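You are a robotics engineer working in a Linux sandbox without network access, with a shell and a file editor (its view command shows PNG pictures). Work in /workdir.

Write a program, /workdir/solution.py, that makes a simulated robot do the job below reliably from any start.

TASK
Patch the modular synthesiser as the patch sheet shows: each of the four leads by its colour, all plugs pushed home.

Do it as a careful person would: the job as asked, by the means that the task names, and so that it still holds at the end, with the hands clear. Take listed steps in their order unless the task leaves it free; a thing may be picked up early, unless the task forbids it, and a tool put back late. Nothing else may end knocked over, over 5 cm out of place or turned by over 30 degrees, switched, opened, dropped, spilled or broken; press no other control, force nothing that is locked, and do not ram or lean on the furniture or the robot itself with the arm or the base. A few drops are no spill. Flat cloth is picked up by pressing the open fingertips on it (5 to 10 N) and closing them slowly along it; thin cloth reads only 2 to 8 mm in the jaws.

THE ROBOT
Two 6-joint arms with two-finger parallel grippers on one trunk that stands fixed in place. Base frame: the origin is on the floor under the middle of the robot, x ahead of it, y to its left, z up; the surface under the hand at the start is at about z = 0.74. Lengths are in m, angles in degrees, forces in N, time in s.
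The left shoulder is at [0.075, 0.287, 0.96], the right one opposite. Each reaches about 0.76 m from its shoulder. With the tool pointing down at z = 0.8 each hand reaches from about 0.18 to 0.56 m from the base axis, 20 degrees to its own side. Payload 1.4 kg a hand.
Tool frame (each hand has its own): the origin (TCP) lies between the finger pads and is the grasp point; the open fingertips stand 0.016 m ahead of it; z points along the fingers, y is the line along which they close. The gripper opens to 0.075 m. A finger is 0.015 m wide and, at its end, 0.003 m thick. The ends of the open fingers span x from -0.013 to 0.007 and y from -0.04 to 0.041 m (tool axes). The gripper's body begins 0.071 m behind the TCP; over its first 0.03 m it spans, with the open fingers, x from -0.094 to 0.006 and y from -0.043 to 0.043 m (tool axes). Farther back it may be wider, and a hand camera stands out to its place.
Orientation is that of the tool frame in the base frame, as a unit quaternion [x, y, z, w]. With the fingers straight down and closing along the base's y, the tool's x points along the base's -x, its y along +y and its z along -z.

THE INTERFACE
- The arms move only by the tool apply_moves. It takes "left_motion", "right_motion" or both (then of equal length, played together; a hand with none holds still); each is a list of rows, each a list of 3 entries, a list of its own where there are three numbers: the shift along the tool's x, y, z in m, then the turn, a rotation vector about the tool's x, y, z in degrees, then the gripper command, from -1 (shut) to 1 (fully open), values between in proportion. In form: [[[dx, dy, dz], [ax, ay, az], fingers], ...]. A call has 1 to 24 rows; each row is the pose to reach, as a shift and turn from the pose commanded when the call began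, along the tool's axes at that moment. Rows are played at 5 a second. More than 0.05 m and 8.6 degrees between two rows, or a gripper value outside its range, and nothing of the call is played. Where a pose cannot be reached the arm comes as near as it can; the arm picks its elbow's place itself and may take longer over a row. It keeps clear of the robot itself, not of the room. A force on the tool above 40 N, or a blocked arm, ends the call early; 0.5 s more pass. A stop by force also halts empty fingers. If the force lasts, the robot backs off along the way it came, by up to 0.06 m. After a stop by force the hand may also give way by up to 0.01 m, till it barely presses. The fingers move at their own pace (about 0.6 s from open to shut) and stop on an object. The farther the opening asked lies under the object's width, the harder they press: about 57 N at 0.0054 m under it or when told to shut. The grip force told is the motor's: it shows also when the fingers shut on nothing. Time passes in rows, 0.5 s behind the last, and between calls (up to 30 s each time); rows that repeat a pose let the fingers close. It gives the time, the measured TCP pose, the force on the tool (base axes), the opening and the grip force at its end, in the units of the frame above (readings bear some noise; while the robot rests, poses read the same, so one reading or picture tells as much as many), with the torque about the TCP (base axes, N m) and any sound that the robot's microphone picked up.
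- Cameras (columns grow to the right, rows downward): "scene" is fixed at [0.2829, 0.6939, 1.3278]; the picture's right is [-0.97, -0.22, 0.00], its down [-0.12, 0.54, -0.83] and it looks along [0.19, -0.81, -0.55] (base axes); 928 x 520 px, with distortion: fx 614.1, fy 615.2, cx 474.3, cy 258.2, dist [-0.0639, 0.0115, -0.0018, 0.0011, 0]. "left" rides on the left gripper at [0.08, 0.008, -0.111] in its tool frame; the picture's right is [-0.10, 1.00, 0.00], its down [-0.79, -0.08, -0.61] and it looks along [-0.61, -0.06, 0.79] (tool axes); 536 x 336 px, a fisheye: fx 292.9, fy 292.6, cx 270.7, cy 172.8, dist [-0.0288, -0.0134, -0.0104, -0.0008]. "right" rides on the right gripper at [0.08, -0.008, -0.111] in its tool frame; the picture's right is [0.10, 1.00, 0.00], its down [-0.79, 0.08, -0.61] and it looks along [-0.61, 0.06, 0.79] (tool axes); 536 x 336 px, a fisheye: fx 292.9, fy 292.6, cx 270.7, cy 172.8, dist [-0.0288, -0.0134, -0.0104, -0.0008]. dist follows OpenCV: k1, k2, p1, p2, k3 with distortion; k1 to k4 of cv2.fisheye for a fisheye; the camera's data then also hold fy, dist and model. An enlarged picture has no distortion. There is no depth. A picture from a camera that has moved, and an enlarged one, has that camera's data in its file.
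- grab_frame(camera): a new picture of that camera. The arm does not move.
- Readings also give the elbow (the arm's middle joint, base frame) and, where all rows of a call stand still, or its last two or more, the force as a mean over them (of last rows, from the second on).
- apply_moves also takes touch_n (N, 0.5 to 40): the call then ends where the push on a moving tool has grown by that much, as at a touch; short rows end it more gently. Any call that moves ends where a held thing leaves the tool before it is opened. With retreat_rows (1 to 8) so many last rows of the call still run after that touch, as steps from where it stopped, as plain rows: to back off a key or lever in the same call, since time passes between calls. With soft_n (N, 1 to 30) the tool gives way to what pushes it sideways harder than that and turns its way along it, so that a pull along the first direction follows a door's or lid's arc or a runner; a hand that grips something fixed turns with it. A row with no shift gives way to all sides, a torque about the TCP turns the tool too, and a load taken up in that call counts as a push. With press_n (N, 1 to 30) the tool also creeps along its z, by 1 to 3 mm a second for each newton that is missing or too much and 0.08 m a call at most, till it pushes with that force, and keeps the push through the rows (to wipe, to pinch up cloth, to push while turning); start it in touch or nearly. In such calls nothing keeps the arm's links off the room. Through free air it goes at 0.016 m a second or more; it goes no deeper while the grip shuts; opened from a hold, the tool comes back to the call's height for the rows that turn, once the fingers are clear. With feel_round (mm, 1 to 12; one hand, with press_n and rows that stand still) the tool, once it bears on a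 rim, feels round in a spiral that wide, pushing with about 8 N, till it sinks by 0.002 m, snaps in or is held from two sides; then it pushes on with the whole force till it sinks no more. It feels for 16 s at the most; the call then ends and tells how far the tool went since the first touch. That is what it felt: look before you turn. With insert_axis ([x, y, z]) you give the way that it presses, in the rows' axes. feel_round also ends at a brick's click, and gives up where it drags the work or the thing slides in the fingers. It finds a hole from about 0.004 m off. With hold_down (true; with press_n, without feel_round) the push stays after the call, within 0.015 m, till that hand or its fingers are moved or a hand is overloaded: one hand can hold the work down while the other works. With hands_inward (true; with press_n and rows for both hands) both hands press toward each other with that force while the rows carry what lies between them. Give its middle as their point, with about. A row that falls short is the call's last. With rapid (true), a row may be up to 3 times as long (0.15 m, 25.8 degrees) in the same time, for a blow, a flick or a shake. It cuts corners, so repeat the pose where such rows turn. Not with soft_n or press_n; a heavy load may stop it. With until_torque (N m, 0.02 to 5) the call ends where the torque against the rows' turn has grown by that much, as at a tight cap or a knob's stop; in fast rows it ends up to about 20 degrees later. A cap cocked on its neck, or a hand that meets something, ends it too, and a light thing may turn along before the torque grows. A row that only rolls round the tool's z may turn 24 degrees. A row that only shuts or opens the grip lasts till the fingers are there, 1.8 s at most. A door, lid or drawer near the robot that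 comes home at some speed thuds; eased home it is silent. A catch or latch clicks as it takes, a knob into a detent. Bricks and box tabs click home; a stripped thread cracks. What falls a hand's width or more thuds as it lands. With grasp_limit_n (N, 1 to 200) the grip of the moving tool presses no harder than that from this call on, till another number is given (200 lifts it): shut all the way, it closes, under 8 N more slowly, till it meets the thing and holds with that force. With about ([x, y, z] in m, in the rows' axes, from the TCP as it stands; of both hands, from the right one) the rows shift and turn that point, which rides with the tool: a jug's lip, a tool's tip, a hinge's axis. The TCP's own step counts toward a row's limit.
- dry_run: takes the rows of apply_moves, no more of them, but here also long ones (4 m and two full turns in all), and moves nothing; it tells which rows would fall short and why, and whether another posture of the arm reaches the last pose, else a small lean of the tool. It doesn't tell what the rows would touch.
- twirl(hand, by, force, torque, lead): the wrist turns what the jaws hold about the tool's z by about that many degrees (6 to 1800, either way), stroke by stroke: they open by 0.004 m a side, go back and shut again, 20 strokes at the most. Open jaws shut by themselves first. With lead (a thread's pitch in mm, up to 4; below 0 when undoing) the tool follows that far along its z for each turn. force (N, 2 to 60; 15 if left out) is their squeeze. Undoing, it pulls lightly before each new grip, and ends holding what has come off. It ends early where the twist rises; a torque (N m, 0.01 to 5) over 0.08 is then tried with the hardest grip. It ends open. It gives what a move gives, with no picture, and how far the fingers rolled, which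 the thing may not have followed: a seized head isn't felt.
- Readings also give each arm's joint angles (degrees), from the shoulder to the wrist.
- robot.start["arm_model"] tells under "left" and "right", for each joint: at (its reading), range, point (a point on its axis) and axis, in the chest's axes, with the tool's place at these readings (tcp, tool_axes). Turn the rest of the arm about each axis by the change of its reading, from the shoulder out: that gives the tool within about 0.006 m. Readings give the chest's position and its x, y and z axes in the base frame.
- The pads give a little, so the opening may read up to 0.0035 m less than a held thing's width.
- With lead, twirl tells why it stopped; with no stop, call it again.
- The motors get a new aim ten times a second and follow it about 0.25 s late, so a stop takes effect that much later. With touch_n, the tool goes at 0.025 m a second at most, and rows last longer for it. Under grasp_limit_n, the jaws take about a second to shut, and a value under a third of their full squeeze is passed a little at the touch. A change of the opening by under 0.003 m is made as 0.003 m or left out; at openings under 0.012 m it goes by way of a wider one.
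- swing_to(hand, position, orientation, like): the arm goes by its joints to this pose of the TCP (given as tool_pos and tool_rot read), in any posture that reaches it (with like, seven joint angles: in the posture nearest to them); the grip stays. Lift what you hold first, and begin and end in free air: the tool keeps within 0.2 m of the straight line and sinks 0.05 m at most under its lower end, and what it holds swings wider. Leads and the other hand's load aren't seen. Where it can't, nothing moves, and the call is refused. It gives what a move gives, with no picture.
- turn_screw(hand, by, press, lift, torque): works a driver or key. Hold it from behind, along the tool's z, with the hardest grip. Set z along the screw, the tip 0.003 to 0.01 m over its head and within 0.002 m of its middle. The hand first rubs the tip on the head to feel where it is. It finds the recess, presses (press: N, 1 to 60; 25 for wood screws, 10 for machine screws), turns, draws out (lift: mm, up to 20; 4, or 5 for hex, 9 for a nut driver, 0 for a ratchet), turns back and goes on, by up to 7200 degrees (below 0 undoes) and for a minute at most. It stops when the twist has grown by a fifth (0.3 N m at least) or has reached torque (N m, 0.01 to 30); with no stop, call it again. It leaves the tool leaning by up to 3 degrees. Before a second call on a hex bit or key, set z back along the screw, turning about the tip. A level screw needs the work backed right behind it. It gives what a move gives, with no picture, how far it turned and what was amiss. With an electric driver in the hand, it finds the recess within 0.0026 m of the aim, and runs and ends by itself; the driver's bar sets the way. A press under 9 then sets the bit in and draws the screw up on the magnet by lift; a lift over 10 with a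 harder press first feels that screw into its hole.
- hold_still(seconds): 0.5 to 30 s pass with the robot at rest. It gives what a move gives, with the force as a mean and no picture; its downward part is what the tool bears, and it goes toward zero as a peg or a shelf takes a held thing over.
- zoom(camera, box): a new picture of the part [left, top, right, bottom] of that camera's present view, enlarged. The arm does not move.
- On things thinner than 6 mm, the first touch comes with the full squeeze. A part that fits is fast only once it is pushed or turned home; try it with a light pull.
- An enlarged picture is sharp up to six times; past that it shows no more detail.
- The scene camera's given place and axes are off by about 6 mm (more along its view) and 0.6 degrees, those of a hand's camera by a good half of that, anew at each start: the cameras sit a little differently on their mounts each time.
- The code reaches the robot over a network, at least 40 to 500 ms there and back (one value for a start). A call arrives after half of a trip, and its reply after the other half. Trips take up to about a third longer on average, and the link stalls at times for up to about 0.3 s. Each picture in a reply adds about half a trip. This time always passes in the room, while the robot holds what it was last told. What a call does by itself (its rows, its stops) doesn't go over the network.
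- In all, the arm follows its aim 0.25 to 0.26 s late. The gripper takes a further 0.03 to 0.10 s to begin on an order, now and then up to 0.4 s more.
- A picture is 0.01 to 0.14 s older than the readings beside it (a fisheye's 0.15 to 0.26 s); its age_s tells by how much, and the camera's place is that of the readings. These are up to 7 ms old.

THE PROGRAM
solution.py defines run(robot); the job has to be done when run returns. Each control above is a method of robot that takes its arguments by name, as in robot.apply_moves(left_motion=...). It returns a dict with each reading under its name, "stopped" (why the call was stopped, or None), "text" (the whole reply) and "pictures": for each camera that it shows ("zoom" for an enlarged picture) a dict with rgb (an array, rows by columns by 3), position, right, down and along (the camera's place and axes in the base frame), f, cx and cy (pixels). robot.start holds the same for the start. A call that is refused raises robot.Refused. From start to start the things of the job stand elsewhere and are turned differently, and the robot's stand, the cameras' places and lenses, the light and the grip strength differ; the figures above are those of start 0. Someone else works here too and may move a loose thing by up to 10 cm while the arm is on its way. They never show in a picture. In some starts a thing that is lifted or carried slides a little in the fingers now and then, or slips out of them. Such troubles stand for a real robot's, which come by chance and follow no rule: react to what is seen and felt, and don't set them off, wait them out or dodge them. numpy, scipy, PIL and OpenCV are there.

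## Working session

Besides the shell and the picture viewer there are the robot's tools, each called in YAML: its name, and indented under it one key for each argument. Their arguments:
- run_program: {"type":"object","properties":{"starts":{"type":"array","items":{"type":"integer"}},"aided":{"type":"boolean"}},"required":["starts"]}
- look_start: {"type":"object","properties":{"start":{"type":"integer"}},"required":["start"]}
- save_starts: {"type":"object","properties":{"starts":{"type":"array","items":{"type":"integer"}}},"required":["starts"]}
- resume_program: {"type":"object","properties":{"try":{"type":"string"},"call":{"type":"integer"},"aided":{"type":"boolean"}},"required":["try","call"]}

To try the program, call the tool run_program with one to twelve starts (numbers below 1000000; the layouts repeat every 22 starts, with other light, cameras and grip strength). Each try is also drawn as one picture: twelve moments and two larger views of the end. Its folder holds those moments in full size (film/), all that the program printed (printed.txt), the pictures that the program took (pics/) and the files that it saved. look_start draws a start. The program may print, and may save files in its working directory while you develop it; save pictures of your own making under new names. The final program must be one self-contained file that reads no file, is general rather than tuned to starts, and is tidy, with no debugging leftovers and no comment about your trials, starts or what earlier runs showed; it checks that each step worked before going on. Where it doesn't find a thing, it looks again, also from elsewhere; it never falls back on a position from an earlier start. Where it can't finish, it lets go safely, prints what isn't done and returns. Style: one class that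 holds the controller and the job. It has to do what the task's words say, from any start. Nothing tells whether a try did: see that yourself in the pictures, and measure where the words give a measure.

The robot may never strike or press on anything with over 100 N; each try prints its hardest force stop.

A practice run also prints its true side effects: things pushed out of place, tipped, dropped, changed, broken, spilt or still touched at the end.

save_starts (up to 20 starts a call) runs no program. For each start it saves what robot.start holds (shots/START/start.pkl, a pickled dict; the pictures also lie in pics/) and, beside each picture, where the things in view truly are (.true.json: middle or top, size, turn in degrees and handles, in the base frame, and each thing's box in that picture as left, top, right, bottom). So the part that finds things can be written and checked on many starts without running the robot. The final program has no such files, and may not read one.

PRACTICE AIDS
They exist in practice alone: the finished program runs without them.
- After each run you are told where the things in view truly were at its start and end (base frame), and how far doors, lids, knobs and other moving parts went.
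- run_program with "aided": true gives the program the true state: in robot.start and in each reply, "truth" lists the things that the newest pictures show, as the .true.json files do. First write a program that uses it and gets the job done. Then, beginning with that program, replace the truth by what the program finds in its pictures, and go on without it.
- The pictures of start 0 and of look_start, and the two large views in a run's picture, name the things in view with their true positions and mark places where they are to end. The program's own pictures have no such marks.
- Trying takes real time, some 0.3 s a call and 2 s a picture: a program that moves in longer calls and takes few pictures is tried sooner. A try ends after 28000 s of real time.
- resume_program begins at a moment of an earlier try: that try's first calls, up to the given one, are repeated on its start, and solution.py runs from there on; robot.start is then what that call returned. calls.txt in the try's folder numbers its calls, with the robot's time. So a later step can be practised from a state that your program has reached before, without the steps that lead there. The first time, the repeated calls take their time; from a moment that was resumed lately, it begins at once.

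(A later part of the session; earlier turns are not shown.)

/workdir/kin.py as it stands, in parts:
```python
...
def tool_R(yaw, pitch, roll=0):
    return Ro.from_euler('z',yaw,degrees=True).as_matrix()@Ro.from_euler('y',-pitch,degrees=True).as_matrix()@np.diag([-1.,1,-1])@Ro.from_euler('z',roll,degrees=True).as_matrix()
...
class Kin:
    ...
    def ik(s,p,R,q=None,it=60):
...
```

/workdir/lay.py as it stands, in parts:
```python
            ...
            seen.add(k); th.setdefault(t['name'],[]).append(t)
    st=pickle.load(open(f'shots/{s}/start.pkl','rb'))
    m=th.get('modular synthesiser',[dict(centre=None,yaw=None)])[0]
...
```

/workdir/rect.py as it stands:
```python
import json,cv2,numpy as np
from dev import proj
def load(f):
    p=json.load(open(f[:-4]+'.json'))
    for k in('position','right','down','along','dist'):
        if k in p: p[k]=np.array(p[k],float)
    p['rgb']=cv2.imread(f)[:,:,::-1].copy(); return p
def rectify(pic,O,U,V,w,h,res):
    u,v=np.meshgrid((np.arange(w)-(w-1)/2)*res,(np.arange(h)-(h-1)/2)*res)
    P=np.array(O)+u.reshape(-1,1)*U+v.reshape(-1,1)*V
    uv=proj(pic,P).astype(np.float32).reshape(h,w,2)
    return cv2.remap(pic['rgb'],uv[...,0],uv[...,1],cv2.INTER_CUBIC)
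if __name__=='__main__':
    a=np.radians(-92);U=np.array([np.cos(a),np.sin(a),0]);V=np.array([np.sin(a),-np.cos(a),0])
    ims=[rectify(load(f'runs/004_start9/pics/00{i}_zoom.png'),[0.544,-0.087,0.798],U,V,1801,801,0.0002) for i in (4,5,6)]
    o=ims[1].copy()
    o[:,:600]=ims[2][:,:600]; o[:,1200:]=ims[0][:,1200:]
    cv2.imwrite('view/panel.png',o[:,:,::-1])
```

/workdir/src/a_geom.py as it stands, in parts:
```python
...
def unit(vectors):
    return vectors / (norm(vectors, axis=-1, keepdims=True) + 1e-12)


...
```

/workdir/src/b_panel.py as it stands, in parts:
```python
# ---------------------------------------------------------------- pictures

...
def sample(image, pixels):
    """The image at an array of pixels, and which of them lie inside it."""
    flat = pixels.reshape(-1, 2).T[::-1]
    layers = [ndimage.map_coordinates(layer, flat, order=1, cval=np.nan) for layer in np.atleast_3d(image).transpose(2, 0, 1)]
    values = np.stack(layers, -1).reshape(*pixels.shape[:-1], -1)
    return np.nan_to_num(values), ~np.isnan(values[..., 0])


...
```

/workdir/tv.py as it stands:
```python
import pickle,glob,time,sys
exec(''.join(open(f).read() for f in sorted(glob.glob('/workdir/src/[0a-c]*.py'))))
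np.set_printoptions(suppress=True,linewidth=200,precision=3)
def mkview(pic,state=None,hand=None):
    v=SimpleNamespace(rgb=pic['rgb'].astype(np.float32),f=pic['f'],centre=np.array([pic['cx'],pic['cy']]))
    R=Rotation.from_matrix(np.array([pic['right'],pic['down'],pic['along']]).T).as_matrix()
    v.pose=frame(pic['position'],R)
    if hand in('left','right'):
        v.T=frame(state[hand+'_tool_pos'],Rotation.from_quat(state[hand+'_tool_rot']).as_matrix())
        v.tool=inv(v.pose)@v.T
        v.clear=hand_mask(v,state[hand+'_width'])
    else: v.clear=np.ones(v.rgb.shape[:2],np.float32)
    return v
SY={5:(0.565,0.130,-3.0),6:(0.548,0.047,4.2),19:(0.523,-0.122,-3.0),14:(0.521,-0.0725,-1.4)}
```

View /workdir/view/m.png

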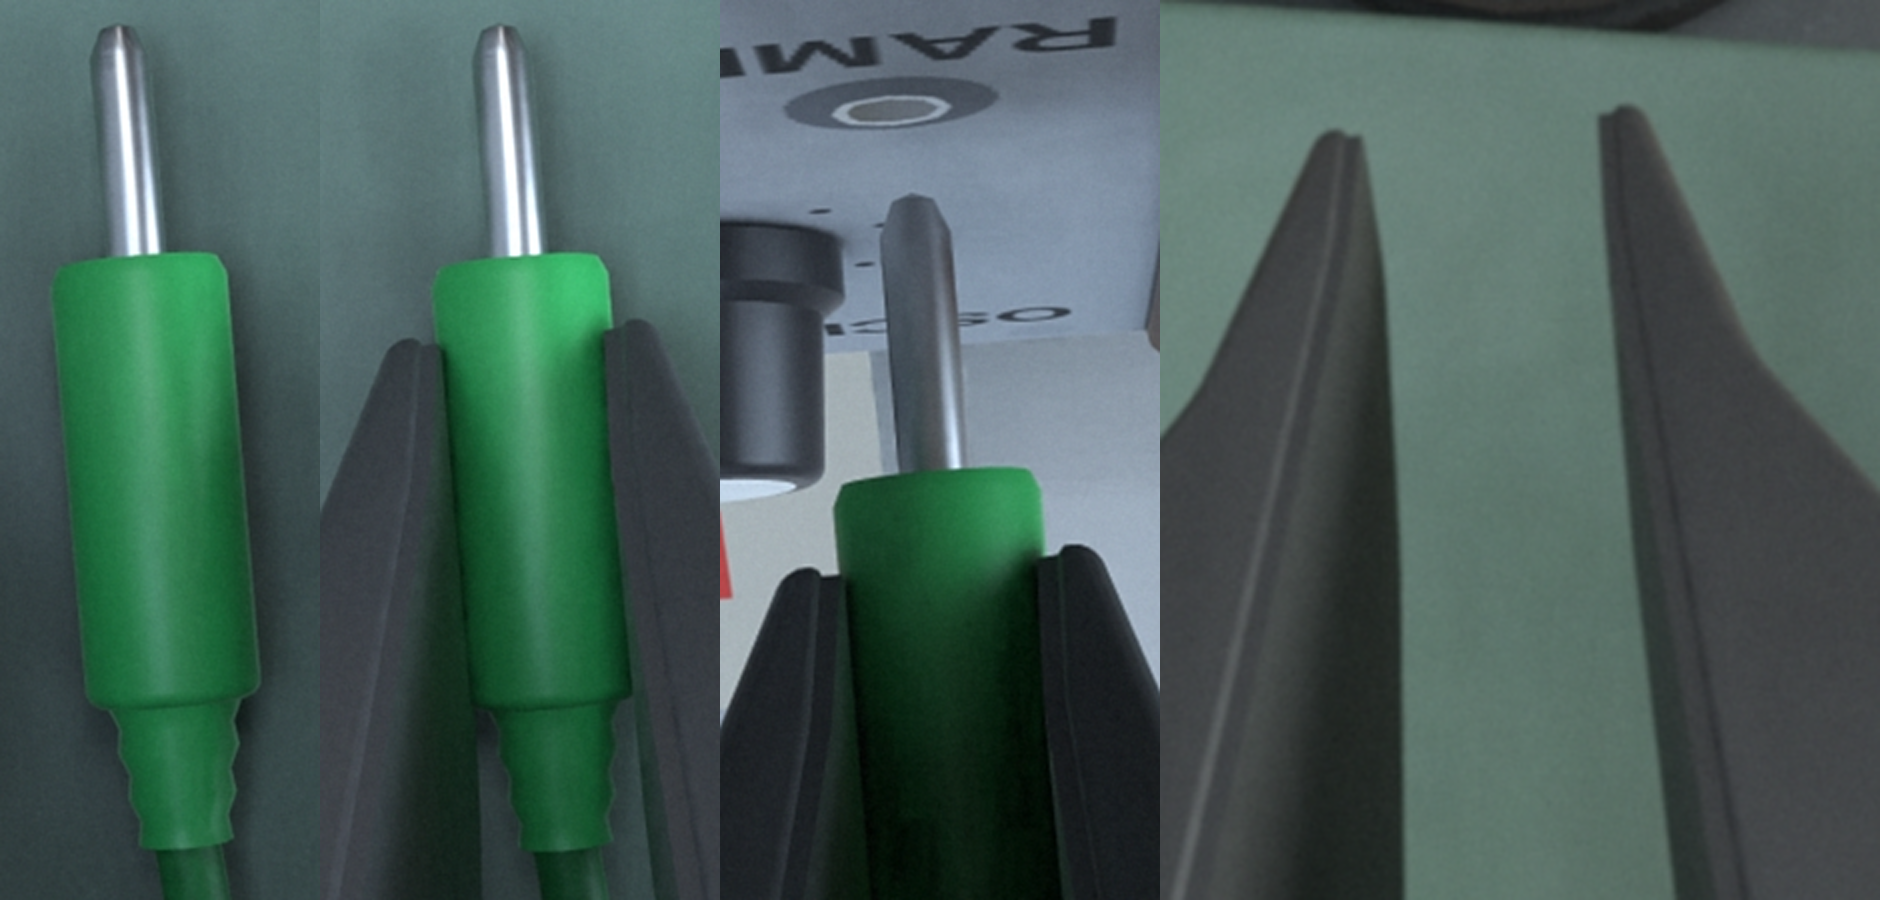

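```bash
cd /workdir; cat > t4.py <<'E'
from tv import *
from rect import load
a=mkview(load('runs/005_start3/pics/004_zoom.png'))
ch=a.rgb[...,1]-a.rgb[...,0]
p0=np.array([140+139/2,50+254/2]);p1=np.array([140+172/2,50+700/2]);d=unit(p1-p0);n=np.array([-d[1],d[0]])
k=411.5/48
for s in np.arange(-0.5,37,0.5):
    t=np.arange(-60,60,0.25)
    pr=sample(ch,p0+d*s*k+t[:,None]*n)[0][:,0]
    g=ndimage.gaussian_filter1d(pr,4,order=1)
    l,r=t[np.argmax(g)],t[np.argmin(g)]
    print('%.1f:%.2f'%(s,(r-l)/2/k),end=' ')
print()
for w in(-4.5,-4,-3,-2.3,2.3,3,4,4.5):
    t=np.arange(-20,330,0.25);pr=sample(ch,p0+d*t[:,None]+w*k*n)[0][:,0];g=ndimage.gaussian_filter1d(pr,4,order=1)
    print(w,t[np.argmax(g)]/k,t[np.argmin(g)]/k)
E
python3 t4.py
```

```text
-0.5:-0.22 0.0:1.22 0.5:4.68 1.0:4.94 1.5:5.10 2.0:5.15 2.5:5.15 3.0:5.15 3.5:5.13 4.0:5.12 4.5:5.13 5.0:5.13 5.5:5.13 6.0:5.13 6.5:5.13 7.0:5.12 7.5:5.15 8.0:5.12 8.5:5.13 9.0:5.13 9.5:5.10 10.0:5.10 10.5:5.12 11.0:5.09 11.5:5.10 12.0:5.09 12.5:5.12 13.0:5.07 13.5:5.09 14.0:5.10 14.5:5.09 15.0:5.10 15.5:5.10 16.0:5.10 16.5:5.07 17.0:5.09 17.5:5.07 18.0:5.09 18.5:5.07 19.0:5.07 19.5:5.09 20.0:5.09 20.5:5.07 21.0:5.07 21.5:5.09 22.0:5.06 22.5:5.07 23.0:5.06 23.5:5.09 24.0:5.06 24.5:5.07 25.0:5.06 25.5:5.02 26.0:4.61 26.5:3.70 27.0:3.48 27.5:3.34 28.0:3.38 28.5:3.41 29.0:3.43 29.5:3.21 30.0:3.00 30.5:2.92 31.0:2.99 31.5:3.08 32.0:2.96 32.5:2.71 33.0:2.55 33.5:2.61 34.0:2.65 34.5:2.57 35.0:1.92 35.5:1.88 36.0:1.91 36.5:1.91 
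-4.5 0.4082624544349939 26.012150668286758
-4 0.20413122721749696 26.12879708383961
-3 0.08748481166464156 32.28189550425274
-2.3 0.029161603888213854 34.556500607533415
2.3 0.05832320777642771 34.556500607533415
3 0.11664641555285542 29.74483596597813
4 0.23329283110571084 26.216281895504256
4.5 0.34993924665856624 26.012150668286758
```

```bash
cd /workdir; cat > t5.py <<'E'
from rect import *
import pickle
ims=[]
for s in range(22):
    p=pickle.load(open(f'shots/{s}/start.pkl','rb'))['pictures']['scene']
    im=rectify(p,[0.42,0,0.742],np.array([0,-1,0.]),np.array([-1.,0,0]),361,221,0.0025).copy()
    for x in (0.2,0.25,0.3): cv2.line(im,(0,int(110-(x-0.42)/0.0025)),(360,int(110-(x-0.42)/0.0025)),(255,255,255),1)
    cv2.line(im,(180,0),(180,220),(255,255,255),1); cv2.putText(im,str(s),(5,20),0,0.7,(255,0,255),2)
    ims.append(im)
ims+=[0*im]*3
cv2.imwrite('view/m.png',np.vstack([np.hstack(ims[k:k+5]) for k in range(0,25,5)])[:,:,::-1])
def ray(s,u,v):
    p=pickle.load(open(f'shots/{s}/start.pkl','rb'))['pictures']['scene']
    xy=cv2.undistortPoints(np.array([[[u,v]]],float),np.array([[p['f'],0,p['cx']],[0,p['fy'],p['cy']],[0,0,1]]),p['dist'])[0,0]
    return p['position'],p['right']*xy[0]+p['down']*xy[1]+p['along']
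for s,u,v in[(0,667,155),(0,700,519),(17,427,427),(17,306,290),(14,332,148),(14,232,515)]:
    o,d=ray(s,u,v);print(s,[(o+d*(z-o[2])/d[2]).round(3) for z in(0.85,0.87,0.893)])
E
python3 t5.py; python3 - <<'E'
import sys;sys.path.insert(0,'/workdir')
from kin import *
st=pickle.load(open('/workdir/shots/0/start.pkl','rb'))
k=Kin(st['arm_model']['left'])
xs=np.arange(0.22,0.42,0.02);print('      ',xs.round(2))
for yaw in(-20,0,20,40,60):
    print('yaw',yaw)
    for y in(0.25,0.15,0.1,0.05,0,-0.05):
        row=''
        for x in xs:
            q,e=k.ik(np.array([x,y,0.80]),tool_R(yaw,-38),it=30)
            row+=' %3d/%2d'%(np.degrees(q[2]),np.degrees(q[3])) if e<1e-3 else '      .'
        print('%5.2f'%y,row)
E
```

```text
0 [array([ 0.167, -0.443,  0.85 ]), array([ 0.172, -0.395,  0.87 ]), array([ 0.177, -0.34 ,  0.893])]
0 [array([0.162, 0.346, 0.85 ]), array([0.167, 0.36 , 0.87 ]), array([0.173, 0.377, 0.893])]
17 [array([ 0.18 , -0.413,  0.85 ]), array([ 0.166, -0.444,  0.87 ]), array([ 0.149, -0.479,  0.893])]
17 [array([ 0.193, -0.07 ,  0.85 ]), array([ 0.177, -0.128,  0.87 ]), array([ 0.159, -0.194,  0.893])]
14 [array([0.175, 0.337, 0.85 ]), array([0.182, 0.29 , 0.87 ]), array([0.19 , 0.236, 0.893])]
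14 [array([ 0.164, -0.439,  0.85 ]), array([ 0.172, -0.453,  0.87 ]), array([ 0.18 , -0.469,  0.893])]
       [0.22 0.24 0.26 0.28 0.3  0.32 0.34 0.36 0.38 0.4 ]
yaw -20
 0.25  114/62 108/65 102/68  96/71  89/75  82/79  74/83  65/87      .      .
 0.15  100/69  95/72  89/75  82/78  75/82  67/86      .      .      .      .
 0.10   90/73  85/76  78/80  71/83      .      .      .      .      .      .
 0.05   78/78  71/82  64/86      .      .      .      .      .      .      .
 0.00   61/86      .      .      .      .      .      .      .      .      .
-0.05       .      .      .      .      .      .      .      .      .      .
yaw 0
 0.25  115/61 109/64 103/68  97/71  90/75  82/78  74/83  65/88      .      .
 0.15  106/63 101/67  95/70  88/74  81/78  73/82  64/87      .      .      .
 0.10   99/65  93/69  87/73  80/76  73/81  64/85      .      .      .      .
 0.05   89/69  83/72  77/76  69/80  61/85      .      .      .      .      .
 0.00   77/73  71/77  63/82  54/87      .      .      .      .      .      .
-0.05   61/79  52/85      .      .      .      .      .      .      .      .
yaw 20
 0.25  119/58 113/61 107/64 101/67  94/71  87/74  79/78  71/83      .      .
 0.15  115/55 110/59 104/62  97/66  91/69  84/73  76/77  67/82      .      .
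 0.10  111/55 105/58  99/62  93/66  86/70  78/74  70/78  60/84      .      .
 0.05  104/55  98/59  92/63  86/67  78/71  71/75  61/81  50/87      .      .
 0.00   95/56  89/60  83/64  76/69  68/73  59/79  48/85      .      .      .
-0.05   84/59  78/63  71/68  63/73  53/78  41/86      .      .      .      .
yaw 40
 0.25  125/52 120/55 114/58 109/61 103/64  96/67  89/70  82/74  73/78  64/83
 0.15  127/44 121/48 116/51 110/54 104/57  97/61  90/65  83/69  75/73  65/78
 0.10  124/41 119/44 113/48 107/51 101/55  95/59  88/63  80/67  72/71  62/77
 0.05  120/38 115/41 109/45 103/49  97/53  90/57  83/61  76/66  67/71  56/77
 0.00  114/36 108/40 103/44  97/48  91/52  84/56  76/61  68/66  58/72  46/79
-0.05  105/35 100/40  95/44  89/48  82/53  75/57  67/62  57/68  45/75      .
yaw 60
 0.25  134/45 129/47 124/49 119/51 114/53 108/56 102/59  96/62  89/65  82/69
 0.15  140/30 135/33 130/36 124/39 119/42 113/45 107/48 101/51  94/55  87/59
 0.10  140/22 134/26 129/29 124/33 118/36 113/40 107/43 100/47  94/51  86/54
 0.05  137/16 132/20 127/24 121/28 116/31 110/35 104/39  98/43  91/47  84/51
 0.00  132/12 127/16 122/20 117/24 112/28 106/32 100/36  93/40  87/44  79/49
-0.05  125/10 120/14 115/18 110/22 105/26  99/30  93/34  87/39  80/43  72/48
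```

View /workdir/view/m.png

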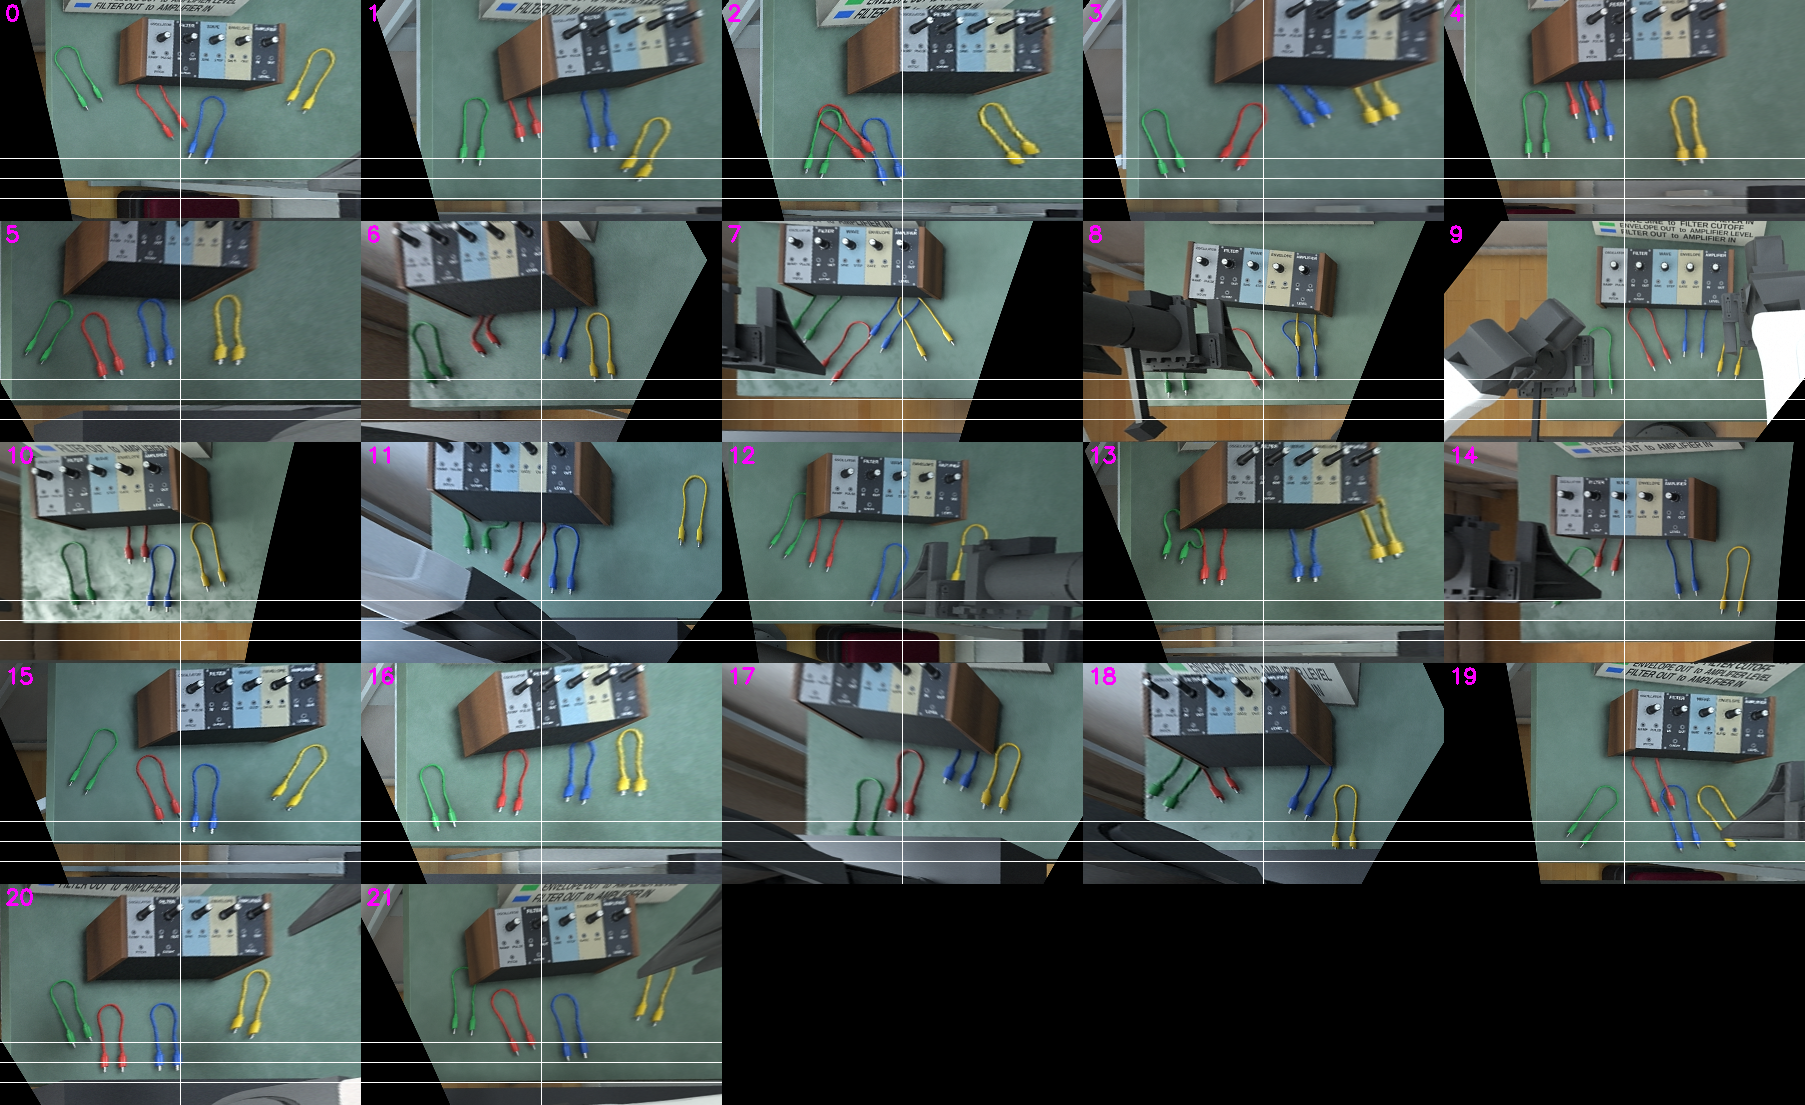

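```bash
cd /workdir; ls; ls src runs view; cat src/0_head.py src/a_geom.py src/b_panel.py
```

```text
__pycache__
cal.pkl
dev.py
kin.py
lay.py
mont.py
pics
rect.py
runs
shots
solution.py
src
start0
t1.py
t2.py
t3.py
t4.py
t5.py
tv.py
view
runs:
003_start0
004_start3
004_start9
005_start3
006_start14
006_start19
006_start5
006_start6

src:
0_head.py
a_geom.py
b_panel.py

view:
m.png
panel.png
scenes0.png
scenes1.png
scenes2.png
scenes3.png
from types import SimpleNamespace

import cv2
import numpy as np
from numpy.linalg import inv, norm
from scipy import ndimage
from scipy.spatial.transform import Rotation

TABLE_Z = 0.74
PANEL_Z = 0.798
PANEL_DEPTH = 0.13
MODULE_WIDTH = 0.06
KNOB_X = 0.0225
RING_RADIUS = 0.00525
JACKS = {name: np.array([x, y, 0.0]) for name, x, y in [
    ("OSCILLATOR RAMP", -0.012, 0.135), ("OSCILLATOR PULSE", -0.012, 0.105), ("OSCILLATOR PITCH", -0.045, 0.12),
    ("FILTER IN", -0.012, 0.075), ("FILTER OUT", -0.012, 0.045), ("FILTER CUTOFF", -0.045, 0.06),
    ("WAVE SINE", -0.012, 0.015), ("WAVE STEP", -0.012, -0.015),
    ("ENVELOPE GATE", -0.012, -0.045), ("ENVELOPE OUT", -0.012, -0.075),
    ("AMPLIFIER IN", -0.012, -0.105), ("AMPLIFIER OUT", -0.012, -0.135), ("AMPLIFIER LEVEL", -0.045, -0.12)]}
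MODULE_COLOURS = np.array([[180, 191, 203], [70, 73, 82], [143, 184, 206], [197, 197, 168], [74, 85, 100]], float)
RING_COLOUR = np.array([122, 134, 146.])
SCREW_COLOUR = np.array([178, 187, 198.])
CASE_COLOUR = np.array([30, 33, 35.])
CHEEK_COLOUR = np.array([150, 110, 90.])
PAPER_COLOUR = np.array([210, 213, 205.])


# ---------------------------------------------------------------- geometry

def frame(position=(0, 0, 0), rotation=np.eye(3)):
    """The 4 x 4 pose of a position and a rotation matrix."""
    pose = np.eye(4)
    pose[:3, :3], pose[:3, 3] = rotation, position
    return pose


def turn(vector):
    """The rotation matrix of a rotation vector in radians."""
    return cv2.Rodrigues(np.array(vector, float))[0]


def turn_vector(rotation):
    return Rotation.from_matrix(rotation).as_rotvec()


def flat_frame(position, heading):
    """A level frame whose x axis has this heading in degrees."""
    return frame(position, turn([0, 0, np.radians(heading)]))


def heading_of(pose):
    return np.degrees(np.arctan2(pose[1, 0], pose[0, 0]))


def shifted(pose, shift):
    return frame(pose[:3, 3] + shift, pose[:3, :3])


def nudged(pose, step, centre):
    """The pose shifted by step[:3] and turned by step[3:] about a centre, in its parent's axes."""
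    rotation = turn(step[3:])
    return frame(centre + rotation @ (pose[:3, 3] - centre) + step[:3], rotation @ pose[:3, :3])


def offset(pose, other, centre):
    """The step that nudges the other pose onto this one."""
    change = pose @ inv(other)
    return np.r_[placed(change, centre) - centre, turn_vector(change[:3, :3])]


def placed(pose, points):
    return np.asarray(points) @ pose[:3, :3].T + pose[:3, 3]


def unit(vectors):
    return vectors / (norm(vectors, axis=-1, keepdims=True) + 1e-12)


def grid(*axes):
    return np.stack(np.meshgrid(*axes, indexing="ij"), -1).reshape(-1, len(axes))


# ---------------------------------------------------------------- pictures

def project(view, points):
    """The pixels of points given in the camera's frame."""
    return points[..., :2] / np.maximum(points[..., 2:], 1e-3) * view.f + view.centre


def sample(image, pixels):
    """The image at an array of pixels, and which of them lie inside it."""
    flat = pixels.reshape(-1, 2).T[::-1]
    layers = [ndimage.map_coordinates(layer, flat, order=1, cval=np.nan) for layer in np.atleast_3d(image).transpose(2, 0, 1)]
    values = np.stack(layers, -1).reshape(*pixels.shape[:-1], -1)
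    return np.nan_to_num(values), ~np.isnan(values[..., 0])


def opponents(rgb, colour_gain):
    """Brightness and two colour differences of an array of colours."""
    red, green, blue = np.moveaxis(np.asarray(rgb, np.float32), -1, 0)
    return np.stack([(red + green + blue) / 3, colour_gain * (red - blue), colour_gain * (green - (red + blue) / 2)], -1)


def fit_outline(view, pose, outline, find_edges, reaches, spread):
    """Move a pose in the camera's frame till its outline lies on the picture's edges.

    outline(pose) gives points and outward directions in the camera's frame, find_edges gives each point's
    distance to its edge in pixels (nan where there is none), and spread is how far the first pose may be off
    along and about its own axes. Returns the pose and which points found their edge.
    """
    first = pose
    axes = np.kron(np.eye(2), first[:3, :3])
    prior = np.diag(1 / np.asarray(spread)) @ axes.T
    for reach in reaches:
        points, outward = outline(pose)
        pixels = project(view, points)
        along = project(view, points + 1e-5 * np.cross(outward[0], outward[1])) - pixels
        normals = unit(along[:, ::-1] * [1, -1])
        normals *= np.sign(np.sum(normals * (project(view, points + 1e-5 * outward[0]) - pixels), 1, keepdims=True))
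        gaps = find_edges(pixels, normals, reach)
        seen = ~np.isnan(gaps)
        if seen.sum() < 12:
            return pose, np.zeros(len(gaps), bool)
        targets = (pixels + normals * np.nan_to_num(gaps)[:, None])[seen]

        def misses(trial):
            return np.sum((project(view, outline(trial)[0][seen]) - targets) * normals[seen], 1)

        for scale in np.geomspace(reach / 2, max(reach / 8, 0.5), 4):
            centre = first[:3, 3]
            miss = misses(pose)
            slopes = np.stack([misses(nudged(pose, step, centre)) - miss for step in 1e-6 * np.eye(6)], 1) / 1e-6
            weights = 1 / (1 + (miss / scale) ** 2) / (3 * scale)
            rows = np.vstack([slopes * weights[:, None], prior])
            wanted = -np.r_[miss * weights, prior @ offset(pose, first, centre)]
            pose = nudged(pose, np.linalg.lstsq(rows, wanted, rcond=None)[0], centre)
    seen[seen] = np.abs(misses(pose)) < 1.0
    return pose, seen


def step_edges(view, pixels, normals, reach, steps, least):
    """How far along each normal the picture shows the expected colour step; nan where it shows none."""
    half = int(np.ceil(reach))
    span = np.arange(-half - 2, half + 3.0)
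    side = normals[:, ::-1] * [1, -1]
    lines = pixels[:, None] + span[:, None] * normals[:, None]
    profile, inside = sample(view.rgb, np.stack([lines + k * side[:, None] for k in (-1, 0, 1)]))
    profile = opponents(profile.mean(0), 2)
    change = profile[:, 2:] - profile[:, :-2]
    expected = opponents(steps, 2)
    size = norm(expected, axis=1)
    response = np.sum(change * unit(expected)[:, None], 2)
    likeness = response / (norm(change, axis=2) + 1e-6)
    rating = np.minimum(response / size[:, None], 0.8) * (likeness > 0.8) * (1 - 0.4 * (span[1:-1] / (half + 1)) ** 2)
    peaks = (response[:, 1:-1] >= response[:, :-2]) & (response[:, 1:-1] >= response[:, 2:])
    best = np.argmax(rating[:, 1:-1] * peaks, 1) + 1
    each = np.arange(len(best))
    before, at, after = (response[each, best + k] for k in (-1, 0, 1))
    gaps = span[best + 1] + 0.5 * (after - before) / np.maximum(2 * at - before - after, 1e-6)
    clear = sample(view.clear, pixels)[0][:, 0] > 0.5
    good = inside.all((0, 2)) & clear & peaks[each, best - 1] & (rating[each, best] > least)
    return np.where(good, gaps, np.nan)


# ---------------------------------------------------------------- the panel, and its drawing on the patch sheet

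def module_colour(y):
    return MODULE_COLOURS[np.clip(((0.15 - np.asarray(y)) / MODULE_WIDTH).astype(int), 0, 4)]


def panel_edges(solid):
    """Points on the panel's printed edges, the directions across them, and the colour steps that way."""
    points, across, steps = [], [], []
    for x, y in grid(np.linspace(-0.062, 0.062, 32), [-0.09, -0.03, 0.03, 0.09]):
        points.append([x, y, 0])
        across.append([0, 1, 0])
        steps.append(module_colour(y + 0.01) - module_colour(y - 0.01))
    for y in np.arange(-0.1475, 0.15, 0.005):
        for x in [-PANEL_DEPTH / 2] if solid else [-PANEL_DEPTH / 2, PANEL_DEPTH / 2]:
            points.append([x, y, 0])
            across.append([np.sign(x), 0, 0])
            steps.append((CASE_COLOUR if solid else PAPER_COLOUR) - module_colour(y))
    discs = [(place, RING_RADIUS, RING_COLOUR, 20) for place in JACKS.values()]
    discs += [([x, y + side, 0], 0.0025, SCREW_COLOUR, 8) for x, y, side in grid([-0.0612, 0.0612], [0.06, -0.12], [-0.022, 0.022])]
    for place, radius, colour, count in discs:
        for angle in np.arange(count) * 2 * np.pi / count:
            across.append([np.cos(angle), np.sin(angle), 0])
            points.append(place + radius * np.array(across[-1]))
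            steps.append(module_colour(place[1]) - colour)
    return np.array(points), np.array(across, float), np.array(steps, float)


def panel_patches(solid):
    """Points on and around the panel with their colours, for a rough match."""
    ys = (0.06 * np.arange(-2, 3)[:, None] + [-0.023, -0.008, 0.008, 0.023]).ravel()
    top = grid([-0.057, -0.035, -0.003, 0.005, 0.04], ys, [0])
    parts = [(top, module_colour(top[:, 1]))]
    knobs = grid([KNOB_X - 0.004, KNOB_X + 0.004], (0.06 * np.arange(-2, 3)[:, None] + [-0.004, 0.004]).ravel(), [0])
    if solid:
        parts += [(grid([-0.065], ys, [-0.008, -0.04]), CASE_COLOUR),
                  (grid(np.linspace(-0.06, 0.06, 6), [-0.157, 0.157], [0.002]), CHEEK_COLOUR)]
    else:
        parts += [(knobs, CASE_COLOUR), (grid([-0.069, 0.069], ys, [0]), PAPER_COLOUR)]
    return np.vstack([p for p, _ in parts]), np.vstack([np.broadcast_to(c, p.shape) for p, c in parts])


def likeness_to_panel(view, poses, solid):
    """How well the picture's colours match the panel at each of many poses in the camera's frame."""
    points, colours = panel_patches(solid)
    model = opponents(colours, 2.5)
    image = opponents(cv2.GaussianBlur(view.rgb, (0, 0), 2), 2.5)
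    scores = []
    for chunk in np.array_split(poses, len(poses) // 1000 + 1):
        pixels = project(view, points @ chunk[:, :3, :3].transpose(0, 2, 1) + chunk[:, None, :3, 3])
        kept = np.clip(pixels, 0, np.array(image.shape[1::-1]) - 1)
        column, row = np.moveaxis(np.rint(kept).astype(int), -1, 0)
        weight = ((kept == pixels).all(-1) * view.clear[row, column])[..., None]
        count = weight.sum(1, keepdims=True) + 1e-6
        found, wanted = ((values - (values * weight).sum(1, keepdims=True) / count) * weight for values in (image[row, column], model))
        match = (found * wanted).sum((1, 2)) / np.sqrt(((found ** 2).sum((1, 2)) + 1e3) * ((wanted ** 2).sum((1, 2)) + 1e3))
        scores.append(match * np.minimum(count[:, 0, 0] / len(points), 0.7) ** 0.25)
    return np.concatenate(scores)


def scattered(pose, spread, count, random):
    """Poses strewn about one: shifted along its own axes, and turned about the camera."""
    poses = np.tile(pose, (count, 1, 1))
    steps = random.normal(size=(count, 9)) * np.repeat(spread, 3)
    steps[0] = 0
    own, seen = (Rotation.from_rotvec(steps[:, k:k + 3]).as_matrix() for k in (3, 6))
    poses[:, :3, :3] = seen @ pose[:3, :3] @ own
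    poses[:, :3, 3] = (seen @ (pose[:3, 3] + steps[:, :3])[..., None])[..., 0]
    return poses


def fit_panel(view, pose, solid, reaches):
    """The panel's exact pose in the camera's frame from a near one, with the number of jack rings that confirm it."""
    points, across, steps = panel_edges(solid)

    def outline(trial):
        return placed(trial, points), (across @ trial[:3, :3].T, trial[:3, 2])

    def find_edges(pixels, normals, reach):
        ring = np.arange(len(points)) >= len(points) - 20 * len(JACKS) - 64
        gaps = step_edges(view, pixels, normals, reach, steps, 0.15)
        return np.where(ring & (reach > 8), np.nan, gaps)

    pose, seen = fit_outline(view, pose, outline, find_edges, reaches, [0.02] * 3 + [0.1] * 3)
    rings = seen[-20 * len(JACKS) - 64:-64].reshape(-1, 20).sum(1)
    return pose, int((rings >= 10).sum()), int(seen.sum())


def match_panel(view, guesses, solid, doubt=1.0):
    """The panel's pose in the camera's frame, sought about the likeliest of the guesses; None if it isn't seen."""
    random = np.random.default_rng(0)
    scores = likeness_to_panel(view, guesses, solid)
    best, best_count = None, 0
    for _ in range(4):
        pose = guesses[np.argmax(scores)]
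        scores = np.where(norm(guesses[:, :3, 3] - pose[:3, 3], axis=1) < 0.03, -1, scores)
        for scale in doubt * np.array([1, 1, 0.6, 0.4, 0.25, 0.15]):
            poses = scattered(pose, scale * np.array([0.005, 0.025, 0.03]), 600, random)
            pose = poses[np.argmax(likeness_to_panel(view, poses, solid))]
        pose, rings, count = fit_panel(view, pose, solid, (16, 12, 8, 5, 3, 2))
        if rings >= 3 and count > best_count:
            best, best_count = pose, count
        if rings >= 5:
            break
    return best


def hand_mask(view, width):
    """1 where a hand camera's picture is not covered by its own gripper."""
    clear = np.ones(view.rgb.shape[:2], np.float32)
    finger = np.array([[0.008, -0.002, 0.018], [-0.014, -0.002, 0.018], [0.008, 0.005, 0.018], [0.008, -0.002, -0.07],
                       [0.008, 0.034, -0.06], [-0.094, -0.002, -0.07], [-0.094, 0.02, -0.07]]) + [0, width / 2, 0]
    for part in (finger, finger * [1, -1, 1], grid([0.012, -0.094], [-0.06, 0.06], [-0.068, -0.12])):
        pixels = project(view, placed(view.tool, part))
        cv2.fillConvexPoly(clear, cv2.convexHull(np.clip(pixels, -9999, 9999).astype(np.int32)), 0)
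    return clear
```

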